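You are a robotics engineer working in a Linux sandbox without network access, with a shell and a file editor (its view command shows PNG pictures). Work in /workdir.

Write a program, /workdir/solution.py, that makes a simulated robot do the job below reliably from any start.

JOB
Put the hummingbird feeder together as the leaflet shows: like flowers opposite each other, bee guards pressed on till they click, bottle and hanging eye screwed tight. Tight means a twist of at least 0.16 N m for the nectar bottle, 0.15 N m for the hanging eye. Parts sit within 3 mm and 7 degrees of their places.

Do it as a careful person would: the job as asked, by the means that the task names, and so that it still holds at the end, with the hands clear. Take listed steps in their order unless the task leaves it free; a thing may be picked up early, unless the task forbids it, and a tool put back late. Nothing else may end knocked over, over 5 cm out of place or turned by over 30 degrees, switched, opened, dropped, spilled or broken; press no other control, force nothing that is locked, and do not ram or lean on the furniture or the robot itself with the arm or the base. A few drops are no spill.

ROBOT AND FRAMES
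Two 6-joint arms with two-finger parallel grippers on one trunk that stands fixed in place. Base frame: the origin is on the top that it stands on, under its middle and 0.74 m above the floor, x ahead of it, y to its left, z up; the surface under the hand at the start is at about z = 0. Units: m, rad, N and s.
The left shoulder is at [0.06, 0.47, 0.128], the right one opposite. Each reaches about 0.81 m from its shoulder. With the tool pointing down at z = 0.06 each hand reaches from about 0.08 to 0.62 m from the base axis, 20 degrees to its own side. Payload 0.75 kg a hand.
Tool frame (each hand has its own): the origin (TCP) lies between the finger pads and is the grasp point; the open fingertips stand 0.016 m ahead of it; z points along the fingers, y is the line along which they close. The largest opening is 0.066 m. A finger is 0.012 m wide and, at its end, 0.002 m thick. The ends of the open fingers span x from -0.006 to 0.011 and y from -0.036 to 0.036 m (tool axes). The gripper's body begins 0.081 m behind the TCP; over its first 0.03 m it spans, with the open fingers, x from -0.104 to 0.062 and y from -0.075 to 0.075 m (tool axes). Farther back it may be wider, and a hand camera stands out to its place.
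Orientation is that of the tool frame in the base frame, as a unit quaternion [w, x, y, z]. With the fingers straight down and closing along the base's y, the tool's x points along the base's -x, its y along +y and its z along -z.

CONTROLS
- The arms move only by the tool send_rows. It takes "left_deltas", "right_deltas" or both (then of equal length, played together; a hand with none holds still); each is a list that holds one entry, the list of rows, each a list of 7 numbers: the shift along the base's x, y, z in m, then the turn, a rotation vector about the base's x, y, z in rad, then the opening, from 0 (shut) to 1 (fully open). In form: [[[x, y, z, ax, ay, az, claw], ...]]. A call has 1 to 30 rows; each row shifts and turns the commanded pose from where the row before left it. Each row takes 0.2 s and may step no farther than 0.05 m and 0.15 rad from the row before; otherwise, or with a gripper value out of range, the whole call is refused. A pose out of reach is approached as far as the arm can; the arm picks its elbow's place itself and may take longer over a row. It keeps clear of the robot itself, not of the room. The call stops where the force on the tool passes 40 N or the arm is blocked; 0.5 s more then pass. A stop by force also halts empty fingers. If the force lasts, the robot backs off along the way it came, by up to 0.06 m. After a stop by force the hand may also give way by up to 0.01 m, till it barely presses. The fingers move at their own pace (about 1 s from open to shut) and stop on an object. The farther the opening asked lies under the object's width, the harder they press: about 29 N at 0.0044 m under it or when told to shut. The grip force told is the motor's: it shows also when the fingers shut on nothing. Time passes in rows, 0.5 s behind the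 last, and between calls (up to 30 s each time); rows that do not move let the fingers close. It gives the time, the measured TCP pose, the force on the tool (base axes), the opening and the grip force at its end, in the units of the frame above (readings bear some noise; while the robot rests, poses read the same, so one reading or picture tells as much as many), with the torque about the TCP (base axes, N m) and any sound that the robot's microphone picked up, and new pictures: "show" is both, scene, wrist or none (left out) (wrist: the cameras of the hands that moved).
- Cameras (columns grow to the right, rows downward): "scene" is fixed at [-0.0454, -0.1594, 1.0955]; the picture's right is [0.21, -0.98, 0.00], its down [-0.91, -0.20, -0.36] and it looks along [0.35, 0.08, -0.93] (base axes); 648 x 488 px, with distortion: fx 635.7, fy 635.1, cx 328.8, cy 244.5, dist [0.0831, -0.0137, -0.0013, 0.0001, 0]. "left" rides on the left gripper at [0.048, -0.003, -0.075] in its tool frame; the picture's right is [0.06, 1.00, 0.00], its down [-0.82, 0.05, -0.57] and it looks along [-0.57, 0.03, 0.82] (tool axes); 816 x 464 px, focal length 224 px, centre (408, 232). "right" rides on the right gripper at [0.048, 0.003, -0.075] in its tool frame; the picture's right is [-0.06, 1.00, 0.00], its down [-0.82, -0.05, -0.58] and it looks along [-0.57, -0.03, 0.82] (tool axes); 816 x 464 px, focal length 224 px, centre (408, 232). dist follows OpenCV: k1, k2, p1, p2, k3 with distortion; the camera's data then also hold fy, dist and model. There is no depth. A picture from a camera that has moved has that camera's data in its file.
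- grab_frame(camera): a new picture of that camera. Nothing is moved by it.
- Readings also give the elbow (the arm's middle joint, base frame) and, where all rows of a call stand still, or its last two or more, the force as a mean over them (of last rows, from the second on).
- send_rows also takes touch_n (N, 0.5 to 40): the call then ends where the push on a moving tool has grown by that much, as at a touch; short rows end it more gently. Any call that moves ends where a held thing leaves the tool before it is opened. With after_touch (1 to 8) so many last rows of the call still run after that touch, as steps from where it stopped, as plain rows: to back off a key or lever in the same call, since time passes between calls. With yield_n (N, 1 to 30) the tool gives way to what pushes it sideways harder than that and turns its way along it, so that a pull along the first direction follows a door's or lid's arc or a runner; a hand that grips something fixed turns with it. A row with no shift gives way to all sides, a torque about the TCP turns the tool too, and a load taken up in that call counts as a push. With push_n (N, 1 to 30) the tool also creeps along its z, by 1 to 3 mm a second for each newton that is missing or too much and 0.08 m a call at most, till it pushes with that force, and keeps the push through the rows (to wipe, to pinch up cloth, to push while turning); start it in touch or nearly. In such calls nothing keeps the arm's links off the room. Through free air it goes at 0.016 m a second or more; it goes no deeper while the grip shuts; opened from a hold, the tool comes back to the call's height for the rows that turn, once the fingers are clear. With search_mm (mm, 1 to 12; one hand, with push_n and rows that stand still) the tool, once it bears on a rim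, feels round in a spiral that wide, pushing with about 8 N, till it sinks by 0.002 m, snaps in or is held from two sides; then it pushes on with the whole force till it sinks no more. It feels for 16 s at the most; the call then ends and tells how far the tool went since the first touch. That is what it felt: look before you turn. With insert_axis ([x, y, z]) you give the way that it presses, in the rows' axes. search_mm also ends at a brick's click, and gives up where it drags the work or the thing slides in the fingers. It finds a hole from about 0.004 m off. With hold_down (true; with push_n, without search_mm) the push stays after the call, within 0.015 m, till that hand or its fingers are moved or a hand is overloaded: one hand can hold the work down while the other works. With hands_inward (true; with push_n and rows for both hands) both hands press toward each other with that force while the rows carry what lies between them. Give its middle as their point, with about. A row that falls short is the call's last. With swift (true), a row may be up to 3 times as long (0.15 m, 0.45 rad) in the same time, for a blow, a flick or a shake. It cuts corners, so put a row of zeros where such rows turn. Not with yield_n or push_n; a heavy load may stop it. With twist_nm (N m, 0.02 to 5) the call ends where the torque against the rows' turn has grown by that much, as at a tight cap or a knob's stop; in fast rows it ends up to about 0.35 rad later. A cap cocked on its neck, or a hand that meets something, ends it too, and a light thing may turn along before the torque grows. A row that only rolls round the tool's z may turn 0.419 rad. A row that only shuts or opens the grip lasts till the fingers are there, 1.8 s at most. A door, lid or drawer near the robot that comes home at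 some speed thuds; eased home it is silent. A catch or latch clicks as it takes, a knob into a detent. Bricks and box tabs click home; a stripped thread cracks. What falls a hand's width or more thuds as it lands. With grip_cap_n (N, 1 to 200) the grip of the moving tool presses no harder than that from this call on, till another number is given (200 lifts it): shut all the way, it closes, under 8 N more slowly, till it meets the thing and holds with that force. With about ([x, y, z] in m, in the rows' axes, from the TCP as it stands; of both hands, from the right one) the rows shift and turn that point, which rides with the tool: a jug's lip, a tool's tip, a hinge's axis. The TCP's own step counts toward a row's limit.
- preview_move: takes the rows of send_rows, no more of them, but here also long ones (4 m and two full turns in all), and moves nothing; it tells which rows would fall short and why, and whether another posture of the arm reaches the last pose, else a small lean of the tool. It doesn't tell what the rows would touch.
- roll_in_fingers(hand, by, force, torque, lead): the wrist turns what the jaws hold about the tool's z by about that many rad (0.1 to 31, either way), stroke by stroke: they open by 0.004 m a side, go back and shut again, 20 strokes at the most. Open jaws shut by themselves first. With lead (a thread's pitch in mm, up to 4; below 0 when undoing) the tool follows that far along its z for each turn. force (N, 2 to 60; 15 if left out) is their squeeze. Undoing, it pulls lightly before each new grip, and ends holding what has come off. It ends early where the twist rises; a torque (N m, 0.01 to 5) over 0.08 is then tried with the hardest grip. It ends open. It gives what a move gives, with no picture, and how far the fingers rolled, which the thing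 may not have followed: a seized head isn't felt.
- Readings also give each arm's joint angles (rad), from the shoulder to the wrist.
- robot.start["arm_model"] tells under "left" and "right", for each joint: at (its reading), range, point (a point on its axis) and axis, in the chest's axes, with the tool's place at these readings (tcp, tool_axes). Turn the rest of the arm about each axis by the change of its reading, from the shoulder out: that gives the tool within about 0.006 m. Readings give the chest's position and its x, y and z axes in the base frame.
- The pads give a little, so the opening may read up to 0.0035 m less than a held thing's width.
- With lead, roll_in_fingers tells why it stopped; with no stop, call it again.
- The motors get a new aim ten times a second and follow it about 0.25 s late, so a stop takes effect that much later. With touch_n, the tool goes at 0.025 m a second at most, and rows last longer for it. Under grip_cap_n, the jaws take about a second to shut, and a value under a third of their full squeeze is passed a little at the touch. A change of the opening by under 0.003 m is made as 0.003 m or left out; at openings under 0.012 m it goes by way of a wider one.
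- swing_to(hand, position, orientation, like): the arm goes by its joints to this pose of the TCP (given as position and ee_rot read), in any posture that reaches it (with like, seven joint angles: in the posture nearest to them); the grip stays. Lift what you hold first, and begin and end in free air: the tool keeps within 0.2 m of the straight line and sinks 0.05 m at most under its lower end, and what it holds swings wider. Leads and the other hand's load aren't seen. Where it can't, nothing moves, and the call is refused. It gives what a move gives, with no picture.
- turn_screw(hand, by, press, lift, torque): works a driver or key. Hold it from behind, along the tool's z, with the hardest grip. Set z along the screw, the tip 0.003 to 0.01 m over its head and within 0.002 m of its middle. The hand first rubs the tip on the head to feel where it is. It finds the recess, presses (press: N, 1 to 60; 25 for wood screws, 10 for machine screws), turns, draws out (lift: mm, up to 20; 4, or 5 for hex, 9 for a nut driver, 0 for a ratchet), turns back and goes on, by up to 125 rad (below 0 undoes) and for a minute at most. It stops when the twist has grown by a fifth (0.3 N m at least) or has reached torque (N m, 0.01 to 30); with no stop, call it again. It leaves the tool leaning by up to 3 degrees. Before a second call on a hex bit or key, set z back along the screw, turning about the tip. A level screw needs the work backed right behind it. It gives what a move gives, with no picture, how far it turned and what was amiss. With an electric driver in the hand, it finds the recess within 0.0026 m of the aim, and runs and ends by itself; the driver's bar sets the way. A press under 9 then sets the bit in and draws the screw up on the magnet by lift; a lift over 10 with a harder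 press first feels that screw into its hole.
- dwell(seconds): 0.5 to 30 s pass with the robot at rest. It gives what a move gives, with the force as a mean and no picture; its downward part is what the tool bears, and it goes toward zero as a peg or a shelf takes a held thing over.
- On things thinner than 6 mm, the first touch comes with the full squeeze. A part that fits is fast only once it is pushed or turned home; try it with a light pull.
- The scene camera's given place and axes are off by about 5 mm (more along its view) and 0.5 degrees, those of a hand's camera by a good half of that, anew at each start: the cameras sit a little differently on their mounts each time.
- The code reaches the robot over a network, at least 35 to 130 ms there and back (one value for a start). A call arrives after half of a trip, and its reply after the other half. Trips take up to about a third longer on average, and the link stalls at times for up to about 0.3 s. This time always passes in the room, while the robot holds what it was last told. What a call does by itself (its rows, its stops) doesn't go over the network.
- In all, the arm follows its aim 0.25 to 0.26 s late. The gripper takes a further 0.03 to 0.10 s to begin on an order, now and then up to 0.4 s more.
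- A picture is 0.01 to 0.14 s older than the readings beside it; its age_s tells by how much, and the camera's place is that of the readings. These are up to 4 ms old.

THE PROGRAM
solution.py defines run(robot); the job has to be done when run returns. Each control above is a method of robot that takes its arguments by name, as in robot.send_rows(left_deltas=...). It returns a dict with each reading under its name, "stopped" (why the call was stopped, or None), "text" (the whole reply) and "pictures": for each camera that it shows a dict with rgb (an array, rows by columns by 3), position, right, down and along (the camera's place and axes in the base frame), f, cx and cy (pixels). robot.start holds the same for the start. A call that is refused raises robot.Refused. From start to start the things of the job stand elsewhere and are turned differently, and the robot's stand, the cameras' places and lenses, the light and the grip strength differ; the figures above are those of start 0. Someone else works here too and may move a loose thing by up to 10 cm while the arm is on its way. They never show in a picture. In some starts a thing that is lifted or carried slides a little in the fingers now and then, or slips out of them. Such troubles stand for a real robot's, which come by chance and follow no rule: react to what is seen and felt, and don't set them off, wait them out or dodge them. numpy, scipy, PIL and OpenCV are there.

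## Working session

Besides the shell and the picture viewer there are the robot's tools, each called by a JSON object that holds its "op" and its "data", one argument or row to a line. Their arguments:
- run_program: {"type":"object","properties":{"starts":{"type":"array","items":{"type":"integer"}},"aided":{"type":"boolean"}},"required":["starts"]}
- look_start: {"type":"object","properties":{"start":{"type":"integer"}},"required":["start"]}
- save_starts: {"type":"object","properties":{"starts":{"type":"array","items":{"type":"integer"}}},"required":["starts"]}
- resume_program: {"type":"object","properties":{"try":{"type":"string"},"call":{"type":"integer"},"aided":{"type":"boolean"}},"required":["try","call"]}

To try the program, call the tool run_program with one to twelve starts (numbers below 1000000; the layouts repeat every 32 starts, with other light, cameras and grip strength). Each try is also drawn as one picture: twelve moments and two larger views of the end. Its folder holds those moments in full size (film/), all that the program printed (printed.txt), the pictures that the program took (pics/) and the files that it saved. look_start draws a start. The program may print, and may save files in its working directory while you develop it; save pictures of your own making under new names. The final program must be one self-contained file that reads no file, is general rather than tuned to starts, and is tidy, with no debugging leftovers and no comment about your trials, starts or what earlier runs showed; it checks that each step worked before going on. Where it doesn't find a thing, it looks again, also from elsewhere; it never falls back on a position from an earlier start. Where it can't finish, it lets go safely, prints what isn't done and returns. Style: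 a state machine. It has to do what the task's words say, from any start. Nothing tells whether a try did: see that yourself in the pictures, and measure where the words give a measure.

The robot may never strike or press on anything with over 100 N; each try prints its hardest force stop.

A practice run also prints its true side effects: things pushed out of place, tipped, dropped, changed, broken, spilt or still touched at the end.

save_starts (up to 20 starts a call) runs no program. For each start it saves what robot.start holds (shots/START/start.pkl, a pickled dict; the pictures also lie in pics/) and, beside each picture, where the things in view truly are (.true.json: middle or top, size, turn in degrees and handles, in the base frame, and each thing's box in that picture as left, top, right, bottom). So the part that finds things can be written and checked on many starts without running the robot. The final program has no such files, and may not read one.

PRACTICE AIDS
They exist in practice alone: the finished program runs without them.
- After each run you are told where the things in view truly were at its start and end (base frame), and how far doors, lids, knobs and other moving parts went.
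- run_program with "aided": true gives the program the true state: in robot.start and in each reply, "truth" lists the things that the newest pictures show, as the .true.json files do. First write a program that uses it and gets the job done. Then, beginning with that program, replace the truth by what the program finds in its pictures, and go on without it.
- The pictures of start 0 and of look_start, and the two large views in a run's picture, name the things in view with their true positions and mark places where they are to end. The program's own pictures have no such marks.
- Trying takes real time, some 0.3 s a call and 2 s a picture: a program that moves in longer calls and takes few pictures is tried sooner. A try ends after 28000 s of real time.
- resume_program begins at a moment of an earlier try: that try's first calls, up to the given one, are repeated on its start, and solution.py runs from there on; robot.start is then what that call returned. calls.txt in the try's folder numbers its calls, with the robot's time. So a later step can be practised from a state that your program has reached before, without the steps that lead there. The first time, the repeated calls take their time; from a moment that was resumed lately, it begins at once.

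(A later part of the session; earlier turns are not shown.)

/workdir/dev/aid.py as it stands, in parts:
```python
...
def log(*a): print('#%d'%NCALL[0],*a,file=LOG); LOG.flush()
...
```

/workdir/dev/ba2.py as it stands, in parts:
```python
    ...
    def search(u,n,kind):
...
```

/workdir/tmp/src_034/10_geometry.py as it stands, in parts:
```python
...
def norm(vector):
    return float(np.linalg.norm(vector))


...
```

```bash
cd /workdir; for r in 034_start207 034_start216 034_start220 034_start221 034_start222 034_start225; do echo == $r; grep -n -i "force\|40 N" runs/$r/log.txt | head -2 | cut -c1-250; n=$(grep -n -i "force" runs/$r/log.txt | head -1 | cut -d: -f1); sed -n "$((n-9)),$((n+4))p" runs/$r/log.txt | cut -c1-170; done; cat src/40_arm.py
```

```text
== 034_start207
201:#212    ! stopped in row 1 (right hand): the force on the tool passed its limit at 40 N (the readings are from after the stop); the commanded pose is now the measured one
#204      fit base 0.98/131 [ 0.6 -0.1  2.7] [-0.2 -0.1  0.1]
#204      fit sieve 1.00/36 [-0.3  0.6 -0. ]
#205     settled 1 [ 0.5  0.6 -0.8]
#206     bear 4 [ 419.5 -268.8   78.8] roll -2.11 lag 0.006 [1.7 2.1 5.8] -0.03 0.0
#207     bear 10 [ 419.8 -269.5   77.7] roll -2.11 lag 0.007 [ 6.9  3.7 16.5] 0.04 0.0
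#208     bear 15 [ 419.9 -269.7   77.6] roll -2.10 lag 0.001 [ 3.5  2.6 16.5] 0.03 0.0
#209     bear 20 [ 419.7 -270.4   77.2] roll -2.10 lag -0.000 [ 1.4  4.1 17.5] 0.02 0.0
#210     bear 25 [ 419.4 -270.8   76.8] roll -2.10 lag 0.001 [ 6.   6.5 25.6] 0.0 0.0
#211     bear 29 [ 419.  -270.8   76.6] roll -2.10 lag 0.001 [ 9.6  8.3 32.1] 0.02 0.0
#212    ! stopped in row 1 (right hand): the force on the tool passed its limit at 40 N (the readings are from after the stop); the commanded pose is now the measured one
#212     bear 33 [ 419.  -271.4   76.9] roll -2.10 lag -0.005 [-4.9 -2.7 -1.7] 0.04 0.0
#214     bear 0 [ 419.6 -270.    79.3] roll -2.10 lag -0.002 [-4.7 -1.5 -5.8] 0.02 0.0
#218      fit base 1.00/139 [ 1.  -0.1  2.8] [-0.2 -0.1  0.7]
#218      fit sieve 1.00/36 [ 0.1 -0.4  0. ]
== 034_start216
455:#449    ! stopped in row 1 (right hand): the force on the tool passed its limit at 40 N (the readings are from after the stop); the commanded pose is now the measured one
#440     bear 21 [175.2 -68.5 133.4] roll 0.31 lag -0.002 [ 1.2 -2.5 22.8] -0.05 0.0558
#441     bear 21 [175.1 -68.6 133.4] roll 0.31 lag 0.010 [-0.3 -5.9 19.5] 0.15 0.0558
#442     bear 21 [175.1 -68.6 133.4] roll 0.32 lag 0.019 [ 0.9 -3.2 22. ] 0.28 0.0558
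#443     bear 21 [175.1 -68.7 133.4] roll 0.32 lag 0.028 [ 4.   4.5 26.5] 0.34 0.0558
#444     bear 21 [175.  -68.7 133.3] roll 0.34 lag 0.024 [ 3.5  4.3 26.7] 0.35 0.0558
#445     bear 21 [175.  -68.7 133.3] roll 0.34 lag 0.029 [ 3.1  4.4 26.9] 0.3 0.0558
#446     bear 21 [175.  -68.8 133.3] roll 0.36 lag 0.025 [ 3.2  3.1 27.5] 0.31 0.0558
#447     bear 21 [175.  -68.8 133.3] roll 0.37 lag 0.025 [ 2.3  4.7 27.5] 0.36 0.0558
#448     bear 21 [174.7 -68.8 133.2] roll 0.38 lag 0.025 [ 4.3  4.  27.9] 0.37 0.0558
#449    ! stopped in row 1 (right hand): the force on the tool passed its limit at 40 N (the readings are from after the stop); the commanded pose is now the measured one
#449     bear 25 [174.7 -68.8 133.4] roll 0.38 lag -0.002 [ 0.6 -0.6  0. ] -0.02 0.0558
#450     bear 25 [174.7 -68.9 133.2] roll 0.38 lag 0.010 [ 4.8 14.6 25.9] 0.15 0.0558
#451     bear 25 [174.8 -69.  133.2] roll 0.38 lag 0.022 [ 2.5  5.4 22.3] 0.23 0.0558
#452     bear 25 [174.7 -69.1 133.2] roll 0.39 lag 0.033 [ 2.6  3.2 20.4] 0.38 0.0558
== 034_start220
389:#437    ! stopped in row 1 (right hand): the force on the tool passed its limit at 40 N (the readings are from after the stop); the commanded pose is now the measured one
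#428     bear 21 [278.5 -93.4 128.5] roll 0.22 lag -0.002 [ 8.3 10.8 31.2] 0.02 0.0556
#429     bear 21 [278.4 -93.4 128.5] roll 0.22 lag 0.010 [ 9.   9.9 31.4] 0.14 0.0556
#430     bear 21 [278.3 -93.4 128.5] roll 0.22 lag 0.020 [ 7.1  7.2 29.4] 0.24 0.0556
#431     bear 21 [278.2 -93.5 128.5] roll 0.23 lag 0.020 [ 5.9  6.7 28.7] 0.33 0.0556
#432     bear 21 [278.2 -93.5 128.5] roll 0.24 lag 0.022 [ 5.1  4.3 27.8] 0.31 0.0556
#433     bear 21 [278.1 -93.5 128.5] roll 0.25 lag 0.023 [ 7.4  7.1 28.6] 0.31 0.0556
#434     bear 21 [278.  -93.5 128.5] roll 0.27 lag 0.020 [ 4.7  3.9 26.7] 0.31 0.0556
#435     bear 21 [277.9 -93.6 128.5] roll 0.28 lag 0.025 [ 5.9  3.7 27.3] 0.38 0.0556
#436     bear 21 [277.9 -93.4 128.3] roll 0.29 lag 0.021 [ 5.9  3.4 26.9] 0.35 0.0556
#437    ! stopped in row 1 (right hand): the force on the tool passed its limit at 40 N (the readings are from after the stop); the commanded pose is now the measured one
#437     bear 25 [277.8 -93.4 128.3] roll 0.29 lag -0.000 [-2.6 -6.2  0.6] 0.02 0.0556
#438     bear 25 [277.7 -93.7 128.2] roll 0.29 lag 0.012 [ 9.1 13.3 24.5] 0.14 0.0556
#439     bear 25 [277.6 -93.8 128.2] roll 0.29 lag 0.024 [ 9.3 13.5 24.5] 0.19 0.0556
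#440     bear 25 [277.5 -93.9 128.1] roll 0.30 lag 0.025 [ 9.  10.4 24.9] 0.35 0.0556
== 034_start221
566:#563    ! stopped in row 1 (right hand): the force on the tool passed its limit at 40 N (the readings are from after the stop); the commanded pose is now the measured one
#554     bear 21 [ 304.1 -106.4  205.4] roll 1.19 lag 0.002 [ 9.   7.8 31.6] 0.03 0.0034
#555     bear 21 [ 304.1 -106.4  205.3] roll 1.19 lag 0.015 [ 7.3  6.9 32.2] 0.22 0.0034
#556     bear 21 [ 304.  -106.4  205.3] roll 1.19 lag 0.021 [ 8.1  7.4 33.7] 0.31 0.0034
#557     bear 21 [ 304.  -106.5  205.2] roll 1.21 lag 0.019 [ 7.3  6.  29.4] 0.27 0.0034
#558     bear 21 [ 303.9 -106.5  205.2] roll 1.22 lag 0.021 [ 5.7  5.  28.8] 0.33 0.0034
#559     bear 21 [ 303.9 -106.5  205.2] roll 1.23 lag 0.021 [ 7.   4.6 29.4] 0.32 0.0034
#560     bear 21 [ 303.8 -106.5  205.1] roll 1.24 lag 0.025 [ 6.3  4.5 28.3] 0.38 0.0034
#561     bear 21 [ 303.6 -106.7  205. ] roll 1.25 lag 0.025 [ 5.5  3.7 25.3] 0.36 0.0034
#562     bear 21 [ 303.6 -106.7  204.9] roll 1.26 lag 0.024 [ 5.7  4.3 29.1] 0.37 0.0034
#563    ! stopped in row 1 (right hand): the force on the tool passed its limit at 40 N (the readings are from after the stop); the commanded pose is now the measured one
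#563     bear 25 [ 303.3 -106.5  205. ] roll 1.26 lag 0.003 [-1.1 -3.1  0.5] 0.07 0.0034
#564     bear 25 [ 303.2 -106.9  204.9] roll 1.27 lag 0.010 [ 6.7  4.8 25. ] 0.16 0.0034
#565     bear 25 [ 303.  -106.8  204.8] roll 1.27 lag 0.018 [ 8.1  5.8 25.9] 0.29 0.0034
#566     bear 25 [ 303.  -106.9  204.8] roll 1.28 lag 0.021 [ 6.9  3.9 26.2] 0.38 0.0034
== 034_start222
537:#589    ! stopped in row 1 (right hand): the force on the tool passed its limit at 40 N (the readings are from after the stop); the commanded pose is now the measured one
#580     bear 21 [187.1 -47.5 203.9] roll 1.03 lag 0.001 [ 0.6 -1.  25.3] 0.08 0.0031
#581     bear 21 [187.2 -47.5 203.9] roll 1.03 lag 0.014 [ 0.5 -0.1 25.3] 0.13 0.0031
#582     bear 21 [187.1 -47.5 203.9] roll 1.03 lag 0.022 [ 4.2  9.8 34.7] 0.38 0.0031
#583     bear 21 [187.  -47.5 203.9] roll 1.04 lag 0.028 [ 4.2  8.4 34. ] 0.38 0.0031
#584     bear 21 [187.  -47.5 203.9] roll 1.05 lag 0.028 [ 4.8  8.8 34.8] 0.42 0.0031
#585     bear 21 [186.9 -47.6 203.9] roll 1.06 lag 0.030 [ 4.6  9.4 35.3] 0.43 0.0031
#586     bear 21 [186.9 -47.6 203.9] roll 1.07 lag 0.030 [ 4.2  9.8 35.4] 0.41 0.0031
#587     bear 21 [186.9 -47.6 203.9] roll 1.08 lag 0.029 [ 5.   8.9 35. ] 0.46 0.0031
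#588     bear 21 [186.8 -47.7 203.9] roll 1.10 lag 0.029 [ 4.2  3.7 29.5] 0.43 0.0031
#589    ! stopped in row 1 (right hand): the force on the tool passed its limit at 40 N (the readings are from after the stop); the commanded pose is now the measured one
#589     bear 25 [186.6 -47.6 203.6] roll 1.10 lag -0.001 [1.5 6.9 6. ] 0.02 0.0031
#590     bear 25 [187.1 -47.8 203.4] roll 1.09 lag 0.014 [ 2.3  8.3 26.9] 0.09 0.0031
#591     bear 25 [187.  -48.  203.4] roll 1.09 lag 0.025 [ 0.4 -1.5 18.1] 0.3 0.0031
#592     bear 25 [186.9 -48.1 203.4] roll 1.10 lag 0.029 [ 2.7  7.9 26.7] 0.44 0.0031
== 034_start225
347:#369    ! stopped in row 1 (right hand): the force on the tool passed its limit at 40 N (the readings are from after the stop); the commanded pose is now the measured one
#360      fit base 1.00/142 [-0.   0.   1.3] [ 0.2  0.  -0.3]
#360      fit sieve 1.00/36 [-0.  -0.6 -0. ]
#362     settled 2 [-0.9 -0.3 -0.2]
#363     bear 4 [ 264.8 -146.6   78.2] roll -2.39 lag 0.000 [1.  1.4 6.6] 0.03 0.0
#364     bear 10 [ 265.  -146.7   77.8] roll -2.39 lag -0.001 [ 1.1  2.8 14.3] 0.0 0.0
#365     bear 15 [ 265.5 -147.1   77.4] roll -2.39 lag -0.001 [ 0.9  3.6 16.6] -0.03 0.0
#366     bear 20 [ 265.6 -147.7   76.9] roll -2.39 lag -0.001 [-0.1  3.3 19.8] 0.05 0.0
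#367     bear 25 [ 265.6 -147.9   76.8] roll -2.39 lag -0.003 [ 1.7  7.3 27.6] 0.05 0.0
#368     bear 29 [ 265.5 -148.    76.7] roll -2.39 lag -0.001 [ 2.5  8.6 34.1] 0.07 0.0
#369    ! stopped in row 1 (right hand): the force on the tool passed its limit at 40 N (the readings are from after the stop); the commanded pose is now the measured one
#369     bear 33 [ 265.4 -147.9   77. ] roll -2.39 lag -0.003 [-3.2 -1.3 -1.2] 0.05 0.0
#371     bear 0 [ 267.2 -147.8   79.9] roll -2.39 lag 0.004 [-3.  -1.4 -3.6] 0.03 0.0
#375      fit base 0.99/156 [ 0.  -0.   1.5] [0.3 0.  0.1]
#375      fit sieve 1.00/36 [ 0.4 -0.4 -0. ]


# -------------------------------------------------------------------- arms

UPPER_ARM, UPPER_BEND = math.hypot(0.05955, 0.3), math.atan2(0.05955, 0.3)
FOREARM, WRIST_TO_TCP = 0.3, 0.1997
STIFFNESS = np.array([43.0, 265.0, 227.0, 10.0, 37.0, 10.4])
WRIST = np.vstack([circle(0.04, z, count=6) for z in (-0.17, -0.23)])
UNDER_FOREARM = np.array([[0.035, y, -z] for y in (-0.035, 0.035) for z in np.arange(0.05, 0.26, 0.04)])
SHOULDER = np.eye(6)[1]
USUAL_LEAD = np.array([[-4, -39, -14, -4, -8, -4], [4, -1, 4, 4, 3, 4]]) / 1000
LEAD_PER_REACH = np.outer([-0.081, -0.021], SHOULDER)


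class Trouble(Exception):
    """A step did not come out as it should."""


class Surprise(Exception):
    """A part has been seen to lie otherwise than a move was planned for."""


class Arm:
    """One arm: kinematics, the commanded joints, and moves that allow for the joints' friction."""

    def __init__(self, link, room, side):
        self.link, self.room, self.side = link, room, side
        self.load = np.zeros((0, 3))
        model = link.reply["arm_model"][side]
        self.sense = math.copysign(1.0, model["axis"][0][2])
        self.shoulder = np.array(model["point"][1]) + link.reply["chest position"]
        self.limits = np.delete(np.array(model["range"]), 2, axis=0) + [0.11, -0.11]
        self.home = frame([0.25, math.copysign(0.42, self.shoulder[1]), 0.25], hand_axes(0.0))
        self.zero, self.calibrated = np.zeros(6), False
        picture = link.reply["pictures"][side]
        axes = Rotation.from_matrix(np.array([picture["right"], picture["down"], picture["along"]]).T).as_matrix()
        self.seat = inverse(self.read_pose) @ frame(picture["position"], axes)
        self.aim, self.adrift = self.joints, True
        self.opening = FULL_OPENING
        self.lead = USUAL_LEAD.copy()

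    def reading(self, name):
        return np.array(self.link.reply[f"{self.side}_{name}"])

    @property
    def read_pose(self):
        w, x, y, z = self.reading("ee_rot")
        return frame(self.reading("position"), Rotation.from_quat([x, y, z, w]).as_matrix())

    @property
    def joints(self):
        rough = np.delete(self.reading("joint angles"), 2)
        fine = self.backward(self.read_pose, rough)
        return fine if fine is not None and np.abs(fine - rough).max() < 0.02 else rough

    @property
    def pose(self):
        return self.pose_at(self.joints)

    @property
    def width(self):
        return float(self.reading("gripper_width"))

    @property
    def push(self):
        return float(self.reading("wrist_force")[2])

    def distance(self, place):
        return norm(place[:2] - self.shoulder[:2])

    def pose_at(self, q):
        return self.forward(q + self.zero)

    def joints_for(self, pose):
        q = self.backward(pose)
        return None if q is None else q - self.zero

    def forward(self, q):
        upper, fore = q[1] + UPPER_BEND, q[1] + q[2]
        waist = about_z(self.sense * q[0])
        wrist = self.shoulder + waist @ [UPPER_ARM * math.sin(upper) + FOREARM * math.sin(fore), 0,
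                                         UPPER_ARM * math.cos(upper) + FOREARM * math.cos(fore)]
        axes = waist @ about_y(fore) @ about_z(self.sense * q[3]) @ about_y(q[4]) @ about_z(self.sense * q[5])
        return frame(wrist + WRIST_TO_TCP * axes[:, 2], axes)

    def backward(self, pose, near=None):
        """The joints for a pose, limits aside; the wrist is bent the way that it is in near."""
        wrist = pose[:3, 3] - WRIST_TO_TCP * pose[:3, 2] - self.shoulder
        span = norm(wrist)
        if not 0.05 < span < UPPER_ARM + FOREARM - 0.001:
            return None
        waist, slope = heading(wrist), math.atan2(norm(wrist[:2]), wrist[2])
        upper = slope - math.acos((UPPER_ARM ** 2 + span ** 2 - FOREARM ** 2) / (2 * UPPER_ARM * span))
        fore = slope + math.acos((FOREARM ** 2 + span ** 2 - UPPER_ARM ** 2) / (2 * FOREARM * span))
        rest = (about_z(waist) @ about_y(fore)).T @ pose[:3, :3]
        way = -1 if near is not None and near[4] < 0 else 1
        return np.array([self.sense * waist, upper - UPPER_BEND, fore - upper + UPPER_BEND,
                         self.sense * math.atan2(way * rest[1, 2], way * rest[0, 2]),
                         way * math.acos(min(1.0, max(-1.0, rest[2, 2]))),
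                         self.sense * math.atan2(way * rest[2, 1], -way * rest[2, 0])])

    def ease(self, pose):
        """How far (rad) a pose is from the joints' ends and from a straight elbow or wrist."""
        q = self.joints_for(pose)
        return -1.0 if q is None else self.ease_of(q)

    def ease_of(self, q):
        return min((q - self.limits[:, 0]).min(), (self.limits[:, 1] - q).min(),
                   q[2] - 0.4, q[4] - 0.2, 2.85 - q[2])

    def solve(self, pose):
        q = self.joints_for(pose)
        if q is None or (q < self.limits[:, 0]).any() or (q > self.limits[:, 1]).any():
            raise Trouble(f"the {self.side} arm cannot reach {pose[:3, 3].round(3)}")
        return q

    def row(self, start, end):
        a, b = self.forward(start), self.forward(end)
        return [*map(float, b[:3, 3] - a[:3, 3]), *map(float, turn_of(b[:3, :3] @ a[:3, :3].T)),
                self.opening / FULL_OPENING]

    def send(self, aims, free=True, **options):
        """Plays the commanded joints in order; gives why it stopped, or None."""
        for first in range(0, len(aims), 30):
            part, before = aims[first:first + 30], self.joints
            rows = [self.row(a, b) for a, b in zip([self.aim] + part, part)]
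            reply = self.link.call("send_rows", **{f"{self.side}_deltas": [rows]}, **options)
            stopped = reply["stopped"] or ("out of reach" if "out of reach" in reply["text"] else None)
            if stopped or "push_n" in options:
                self.aim, self.adrift = self.joints, True
                return stopped
            self.aim = part[-1]
        if free and len(part) > 1:
            last = part[-1] - part[-2]
            sliding = (np.abs(last) > 0.0015) & (np.abs(self.joints - before) > 0.008) | (np.abs(last) > 0.02)
            for j in np.flatnonzero(sliding):
                self.learn_lead(j, last[j], 0.3)
        return None

    def leads(self, q):
        """How far the command has to run ahead of each joint, backwards and forwards; the load adds to it."""
        return self.lead + LEAD_PER_REACH * (self.distance(self.forward(q)[:3, 3]) - 0.4)

    def learn_lead(self, joint, way, gain):
        """Notes how far the command runs ahead of a joint that has just moved this way."""
        q, side, lead = self.joints, int(way > 0), self.lead[:, joint]
        miss = np.clip(self.aim[joint] - q[joint] - self.leads(q)[side, joint], -0.02, 0.02)
        lead += gain * miss * np.where(np.arange(2) == side, 1.0, 0.4)
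        lead[1 - side] -= math.copysign(max(0.8 * np.ptp(USUAL_LEAD[:, joint]) - (lead[1] - lead[0]), 0.0), way)

    def led(self, goal, way):
        backwards, forwards = self.leads(goal)
        return goal + np.where(way > 0, forwards, backwards)

    def slack(self, q):
        """The command that holds the joints at q without urging any of them."""
        return q + self.leads(q).mean(axis=0)

    def anchor(self):
        """After a stop the commanded pose is only roughly known; a swing to where the hand is makes it known again."""
        if self.adrift:
            aim, self.adrift = self.slack(self.joints), False
            pose = self.forward(aim)
            x, y, z, w = Rotation.from_matrix(pose[:3, :3]).as_quat().tolist()
            with contextlib.suppress(Trouble):
                self.link.call("swing_to", hand=self.side, position=pose[:3, 3].tolist(), orientation=[w, x, y, z],
                               like=np.insert(aim, 2, 0.0).tolist())
                self.aim = aim

    def steps(self, start, end, step):
        for count in range(1, 200):
            path = [start + (end - start) * k / count for k in range(count + 1)]
            rows = [self.row(a, b) for a, b in zip(path, path[1:])]
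            if (np.abs(end - start).max() / count < 0.14
                    and all(norm(r[:3]) <= step and norm(r[3:6]) <= 0.14 for r in rows)):
                return path[1:]

    def body(self, pose):
        """Points on the hand without its fingers, on the wrist and under the forearm."""
        q = self.backward(pose)
        axes = None if q is None else about_z(self.sense * q[0]) @ about_y(q[1] + q[2])
        forearm = frame(pose[:3, 3] - WRIST_TO_TCP * pose[:3, 2], axes)
        return np.vstack([carry(pose, np.vstack([BODY, WRIST])), carry(forearm, UNDER_FOREARM)])

    def outline(self, pose):
        """Points on the arm, its fingers and its load."""
        return np.vstack([self.body(pose), carry(pose, np.vstack(mirrored(FINGER, self.opening) + [self.load]))])

    def detours(self, start, goal):
        """Lists of joint waypoints between two postures, the more direct ones first."""
        def lifted(q, height, homeward):
            pose = self.pose_at(q)
            aside = homeward * unit((self.home - pose)[:3, 3] * [1, 1, 0])
            result = self.joints_for(shifted(pose, UP * height + aside))
            return q - [0, 2 * height, 0, 0, 0, 0] if result is None or self.ease_of(result) < 0 else result

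        yield []
        for detour in [(0.03, 0), (0.06, 0), (0.1, 0), (0.04, 0.06), (0.15, 0), (0.08, 0.12), (0.22, 0), (0.16, 0.16)]:
            first, last = lifted(start, *detour), lifted(goal, *detour)
            yield from ([first], [last], [first, last])
        chance = np.random.default_rng(0)
        for _ in range(150):
            first, last = (lifted(end, chance.uniform(0.02, 0.12), 0.0) for end in (start, goal))
            via = first + chance.uniform() * (last - first) - 0.25 * SHOULDER
            via += chance.normal(0, [0.25, 0.3, 0.3, 0, 0.2, 0.5])
            if self.ease_of(via) > 0:
                yield [first, via, last]

    def route(self, goal):
        """Joint waypoints to the goal that keep clear of things, as direct as may be."""
        def gap(q):
            return self.room.gap(self.outline(self.pose_at(q)))

        def wanted(q):
            return min(0.03, *(there - 0.002 + 0.05 * norm(q - end) for end, there in ends))

        start = self.joints
        ends, best = [(end, gap(end)) for end in (start, goal)], (-1.0, [goal])
        for vias in self.detours(start, goal):
            path = [start] + vias + [goal]
            legs = [np.linspace(a, b, 3 + int(np.abs(b - a).max() / 0.06)) for a, b in zip(path, path[1:])]
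            slack = min(gap(q) - wanted(q) for q in np.vstack(legs))
            if slack >= 0:
                return path[1:]
            best = max(best, (slack, path[1:]), key=lambda option: option[0])
        if best[0] < -0.02:
            raise Trouble(f"the {self.side} arm has no free way")
        return best[1]

    def through(self, waypoints, step=0.04):
        aims = [self.aim]
        for q in waypoints:
            aims += self.steps(aims[-1], q, step)
        return aims[1:]

    def must(self, aims, **options):
        stopped = self.send(aims, **options)
        if stopped:
            raise Trouble(f"the {self.side} arm was stopped: {stopped}")

    def travel(self, pose):
        """Goes through free air to the pose."""
        self.anchor()
        *vias, goal = self.route(self.solve(pose))
        self.must(self.through(vias + [self.led(goal, goal - (vias[-1] if vias else self.joints))]))

    def line(self, pose, step):
        """The commanded joints for a straight way from here to the pose."""
        start, now = self.pose, self.joints
        shift, twist = pose[:3, 3] - start[:3, 3], turn_of(pose[:3, :3] @ start[:3, :3].T)
        count = 1 + int(max(norm(shift) / step, norm(twist) / 0.1))
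        path = [now] + [self.solve(frame(start[:3, 3] + shift * k / count, turn(twist * k / count) @ start[:3, :3]))
                        for k in range(1, count + 1)]
        moving, slack = np.ptp(path, axis=0) > 0.002, self.slack(now)
        aims = [self.led(now, path[1] - now)] + [self.led(b, b - a) for a, b in zip(path, path[1:])]
        return self.through([np.where(moving, aim, slack) for aim in aims])

    def glide(self, pose, step=0.006):
        self.must(self.line(pose, step))

    def drops(self, q):
        """How far the tool sinks for each joint's turn (m per rad)."""
        return np.array([(self.forward(q) - self.forward(q + 1e-6 * step))[2, 3] / 1e-6 for step in np.eye(6)])

    def descend(self, pose, step, slack=0.001, give=0.007):
        """Goes straight down to the pose; where the tool is held up, the command ends about give beyond it."""
        self.must(self.line(pose, step), free=False)
        for extra in np.arange(0.0, give, 0.002):
            if not slack < self.pose[2, 3] - pose[2, 3] < give - extra:
                break
            nudge = SHOULDER * 0.001 / self.drops(self.joints)[1]
            self.must([self.aim + nudge, self.aim + 2 * nudge], free=False)

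    def settle(self, pose, within=0.0007, tries=6, back=UP * 0.012, point=(0, 0, 0)):
        """Backs off and comes up again, each joint from the same side, till a point in the hand lands at the pose."""
        goal = self.solve(pose)
        run = goal - self.solve(shifted(pose, back))
        way = np.where(run < -0.001, -1.0, 1.0)
        run = way * np.maximum(np.abs(run), 0.012)
        for attempt in range(tries):
            aims = [self.led(goal - run, -way)] * 2 + [self.led(goal - run * k / 5, way) for k in range(5, -1, -1)]
            self.must(self.through(aims), free=False)
            for j in range(6):
                self.learn_lead(j, way[j], 0.5 if attempt else 0.9)
            miss = carry(self.pose, point) - carry(pose, point)
            along = miss @ unit(back)
            if norm(miss - along * unit(back)) < within and abs(along) < 0.002:
                break

    def bearing(self, q, push):
        """The command that leaves the joints at q while the tool presses down with this force."""
        aim = np.where(SHOULDER * push > 0, self.led(q, SHOULDER), self.slack(q))
        return aim + push * self.drops(q) / STIFFNESS

    def bear(self, q, push, **options):
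        return self.send(self.through([self.bearing(q, push)]), free=False, **options)

    def grip(self, opening, force=None):
        self.opening = min(max(opening, 0.0), FULL_OPENING)
        self.must([self.aim], **({"grip_cap_n": force} if force else {}))

    def shoot(self):
        picture = self.link.call("grab_frame", camera=self.side)["pictures"][self.side]
        return Shot(self, picture, self.joints, self.width)

    def look(self):
        return self.shoot().view()


class Shot(collections.namedtuple("Shot", "arm picture joints width")):
    """A picture with the readings that place it once the arm is calibrated."""

    def view(self):
        hand = self.arm.pose_at(self.joints)
        view = View(self.picture, hand @ self.arm.seat)
        return view.without(fingers(self.width) + finger_roots(self.width), hand, 3 if self.arm.calibrated else 14)


class Link:
    """Keeps the robot's newest readings, and counts the clicks that it hears."""

    def __init__(self, robot):
        self.robot, self.reply, self.clicks = robot, dict(robot.start), 0

    def call(self, name, **arguments):
        try:
            reply = getattr(self.robot, name)(**arguments)
        except self.robot.Refused as refusal:
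            raise Trouble(f"{name} was refused: {refusal}") from refusal
        self.reply.update(reply)
        heard = [line for line in reply["text"].splitlines() if line.startswith("heard")]
        self.clicks += any("snap" in line or "click" in line for line in heard)
        return reply
```

```bash
cd /workdir; cat > dev/ts.py <<'E'
import glob,re,collections,numpy as np
np.set_printoptions(precision=2,suppress=True,linewidth=200)
pat=re.compile(r'bear (\d+) \[(.*?)\] roll (\S+) lag (\S+) \[(.*?)\] (\S+) (\S+)')
seqs=[];free=[];presses=[]
for f in sorted(glob.glob('runs/03[134]*/log.txt')+glob.glob('runs/02[89]*/log.txt')):
    cur=None;stop=False;pr=None
    for l in open(f):
        if 'passed its limit' in l: stop=True; continue
        m=pat.search(l)
        if 'heard: snap' in l and pr is not None: pr.append('snap')
        if not m: continue
        p=int(m[1]); w=float(m[7]); F=np.array(m[5].split(),float)
        if w==0.0:
            if p==4: pr=[]; presses.append(pr)
            if pr is not None and p: pr.append((p,round(np.linalg.norm(F)),stop))
        elif p in (16,21,25):
            if cur is None: cur=dict(run=f.split('/')[1],eye=w<.03,s=collections.defaultdict(list),stop=False); seqs.append(cur)
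            cur['s'][p].append((float(m[4])*10.4,float(m[6]),np.linalg.norm(F),float(m[3]))); cur['stop']|=stop
        else:
            cur=None
            if p==9 and float(m[3])>2.6: free.append((w<.03,float(m[4])*10.4,float(m[6])))
        stop=False
free=np.array(free)
for e in (0,1): print('free turning eye' if e else 'free turning bottle',np.percentile(free[free[:,0]==e][:,1:],[10,50,90],axis=0).T)
for e in (False,True):
    S=[s for s in seqs if s['eye']==e]; print('eye' if e else 'bottle',len(S),collections.Counter((max(s['s']),s['stop']) for s in S))
    for p in (16,21,25):
        A=np.array([np.array(s['s'][p][-4:]).mean(0) for s in S if len(s['s'].get(p,[]))==9])
        if len(A): print('  ',p,len(A),'plateau lag',np.percentile(A[:,0],[0,10,50,90]),'torque',np.percentile(A[:,1],[0,10,50,90]),'F',np.percentile(A[:,2],[0,10,50,90,100]))
c=collections.Counter()
for pr in presses:
    if 'snap' in pr: i=pr.index('snap'); c[(pr[i+1][0] if i+1<len(pr) else -1,any(x[2] for x in pr if x!='snap'))]+=1
    else: c['none',pr[-1][0],pr[-1][2]]+=1
print(sorted(c.items(),key=str))
E
python3 dev/ts.py
```

```text
free turning bottle [[0.03 0.14 0.21]
 [0.02 0.07 0.12]]
free turning eye [[0.02 0.11 0.19]
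 [0.02 0.05 0.08]]
bottle 94 Counter({(25, False): 47, (21, False): 24, (16, False): 21, (25, True): 2})
   16 78 plateau lag [0.09 0.19 0.28 0.38] torque [0.22 0.26 0.33 0.39] F [ 9.31 15.07 18.36 22.48 27.98]
   21 54 plateau lag [0.12 0.19 0.28 0.37] torque [0.25 0.3  0.34 0.38] F [18.27 19.46 24.1  29.16 34.17]
   25 40 plateau lag [0.1  0.2  0.31 0.37] torque [0.28 0.31 0.35 0.4 ] F [17.83 23.94 28.52 32.97 33.94]
eye 87 Counter({(25, False): 42, (21, False): 26, (25, True): 11, (16, False): 7, (21, True): 1})
   16 81 plateau lag [0.12 0.16 0.24 0.32] torque [0.12 0.16 0.3  0.36] F [13.69 17.18 20.55 26.59 31.85]
   21 57 plateau lag [0.17 0.23 0.28 0.34] torque [0.22 0.32 0.37 0.42] F [16.29 21.14 25.55 31.36 35.93]
   25 32 plateau lag [0.21 0.27 0.3  0.35] torque [0.32 0.34 0.41 0.46] F [20.21 22.29 29.13 33.04 34.29]
[(('none', 10, False), 2), (('none', 15, False), 2), (('none', 33, False), 1), (('none', 33, True), 2), ((-1, False), 1), ((10, False), 17), ((15, False), 94), ((20, False), 97), ((25, False), 18), ((29, False), 4), ((33, False), 1)]
```

```bash
cd /workdir; grep -il crack runs/*/log.txt runs/*/texts.txt | head; cat >> dev/ts.py <<'E'
print()
for e in (False,True):
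    S=[s for s in seqs if s['eye']==e]
    L=[]
    for s in S:
        allr=sum((s['s'][p] for p in (16,21,25) if p in s['s']),[]); A=np.array(allr)
        L.append((A[-1,0],A[-1,1],A[:,1].max(),len(A),A[-1,3]-A[0,3]))
    L=np.array(L); T=L[L[:,0]>.325]; print('eye' if e else 'bottle','tight',len(T),'of',len(L)); print(np.percentile(T,[0,5,25,50,75,100],axis=0).T)
    print(' not tight',L[L[:,0]<=.325][:12])
E
python3 dev/ts.py | sed -n '/^$/,$p'; grep -n "def bear\|bear" dev/aid.py | head
```

```text
bottle tight 61 of 94
[[ 0.33  0.33  0.36  0.41  0.44  0.5 ]
 [ 0.28  0.33  0.39  0.47  0.49  0.66]
 [ 0.34  0.36  0.4   0.47  0.49  0.66]
 [ 4.    5.    9.   15.   27.   27.  ]
 [ 0.    0.01  0.05  0.09  0.18  0.21]]
 not tight [[ 0.26  0.36  0.42 27.    0.22]
 [ 0.24  0.34  0.35 27.    0.22]
 [ 0.24  0.51  0.51 26.    0.24]
 [ 0.29  0.35  0.38 27.    0.21]
 [ 0.28  0.42  0.42 27.    0.22]
 [ 0.18  0.31  0.36 27.    0.24]
 [ 0.27  0.47  0.47 14.    0.09]
 [ 0.16  0.39  0.41 27.    0.24]
 [ 0.3   0.42  0.42 25.    0.19]
 [ 0.31  0.37  0.37 27.    0.21]
 [ 0.31  0.35  0.4  27.    0.18]
 [ 0.28  0.37  0.37 27.    0.21]]
eye tight 56 of 87
[[ 0.33  0.33  0.35  0.37  0.4   0.48]
 [ 0.07  0.34  0.39  0.43  0.46  0.55]
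 [ 0.33  0.38  0.42  0.45  0.47  0.55]
 [ 5.    7.75 15.   22.5  26.   27.  ]
 [ 0.02  0.05  0.09  0.15  0.18  0.22]]
 not tight [[ 0.3   0.44  0.44 22.    0.15]
 [ 0.32  0.27  0.27  8.    0.05]
 [ 0.26  0.41  0.41 17.    0.14]
 [ 0.28  0.38  0.39 26.    0.21]
 [ 0.28  0.39  0.43 27.    0.23]
 [ 0.27  0.31  0.37 27.    0.2 ]
 [ 0.32  0.46  0.46 27.    0.22]
 [ 0.31  0.37  0.37 27.    0.2 ]
 [ 0.27  0.33  0.35 27.    0.21]
 [ 0.3   0.34  0.39 27.    0.21]
 [ 0.29  0.42  0.42 27.    0.22]
 [ 0.29  0.36  0.39 27.    0.2 ]]
63:hook(Arm,'bear',after=lambda r,a,q,push,**k:log('    bear',push,mm(a.pose[:3,3]),'roll %.2f lag %.3f'%(a.joints[5],q[5]-a.joints[5]),a.reading('wrist_force'),a.reading('ft_torque')[2],a.width))
```

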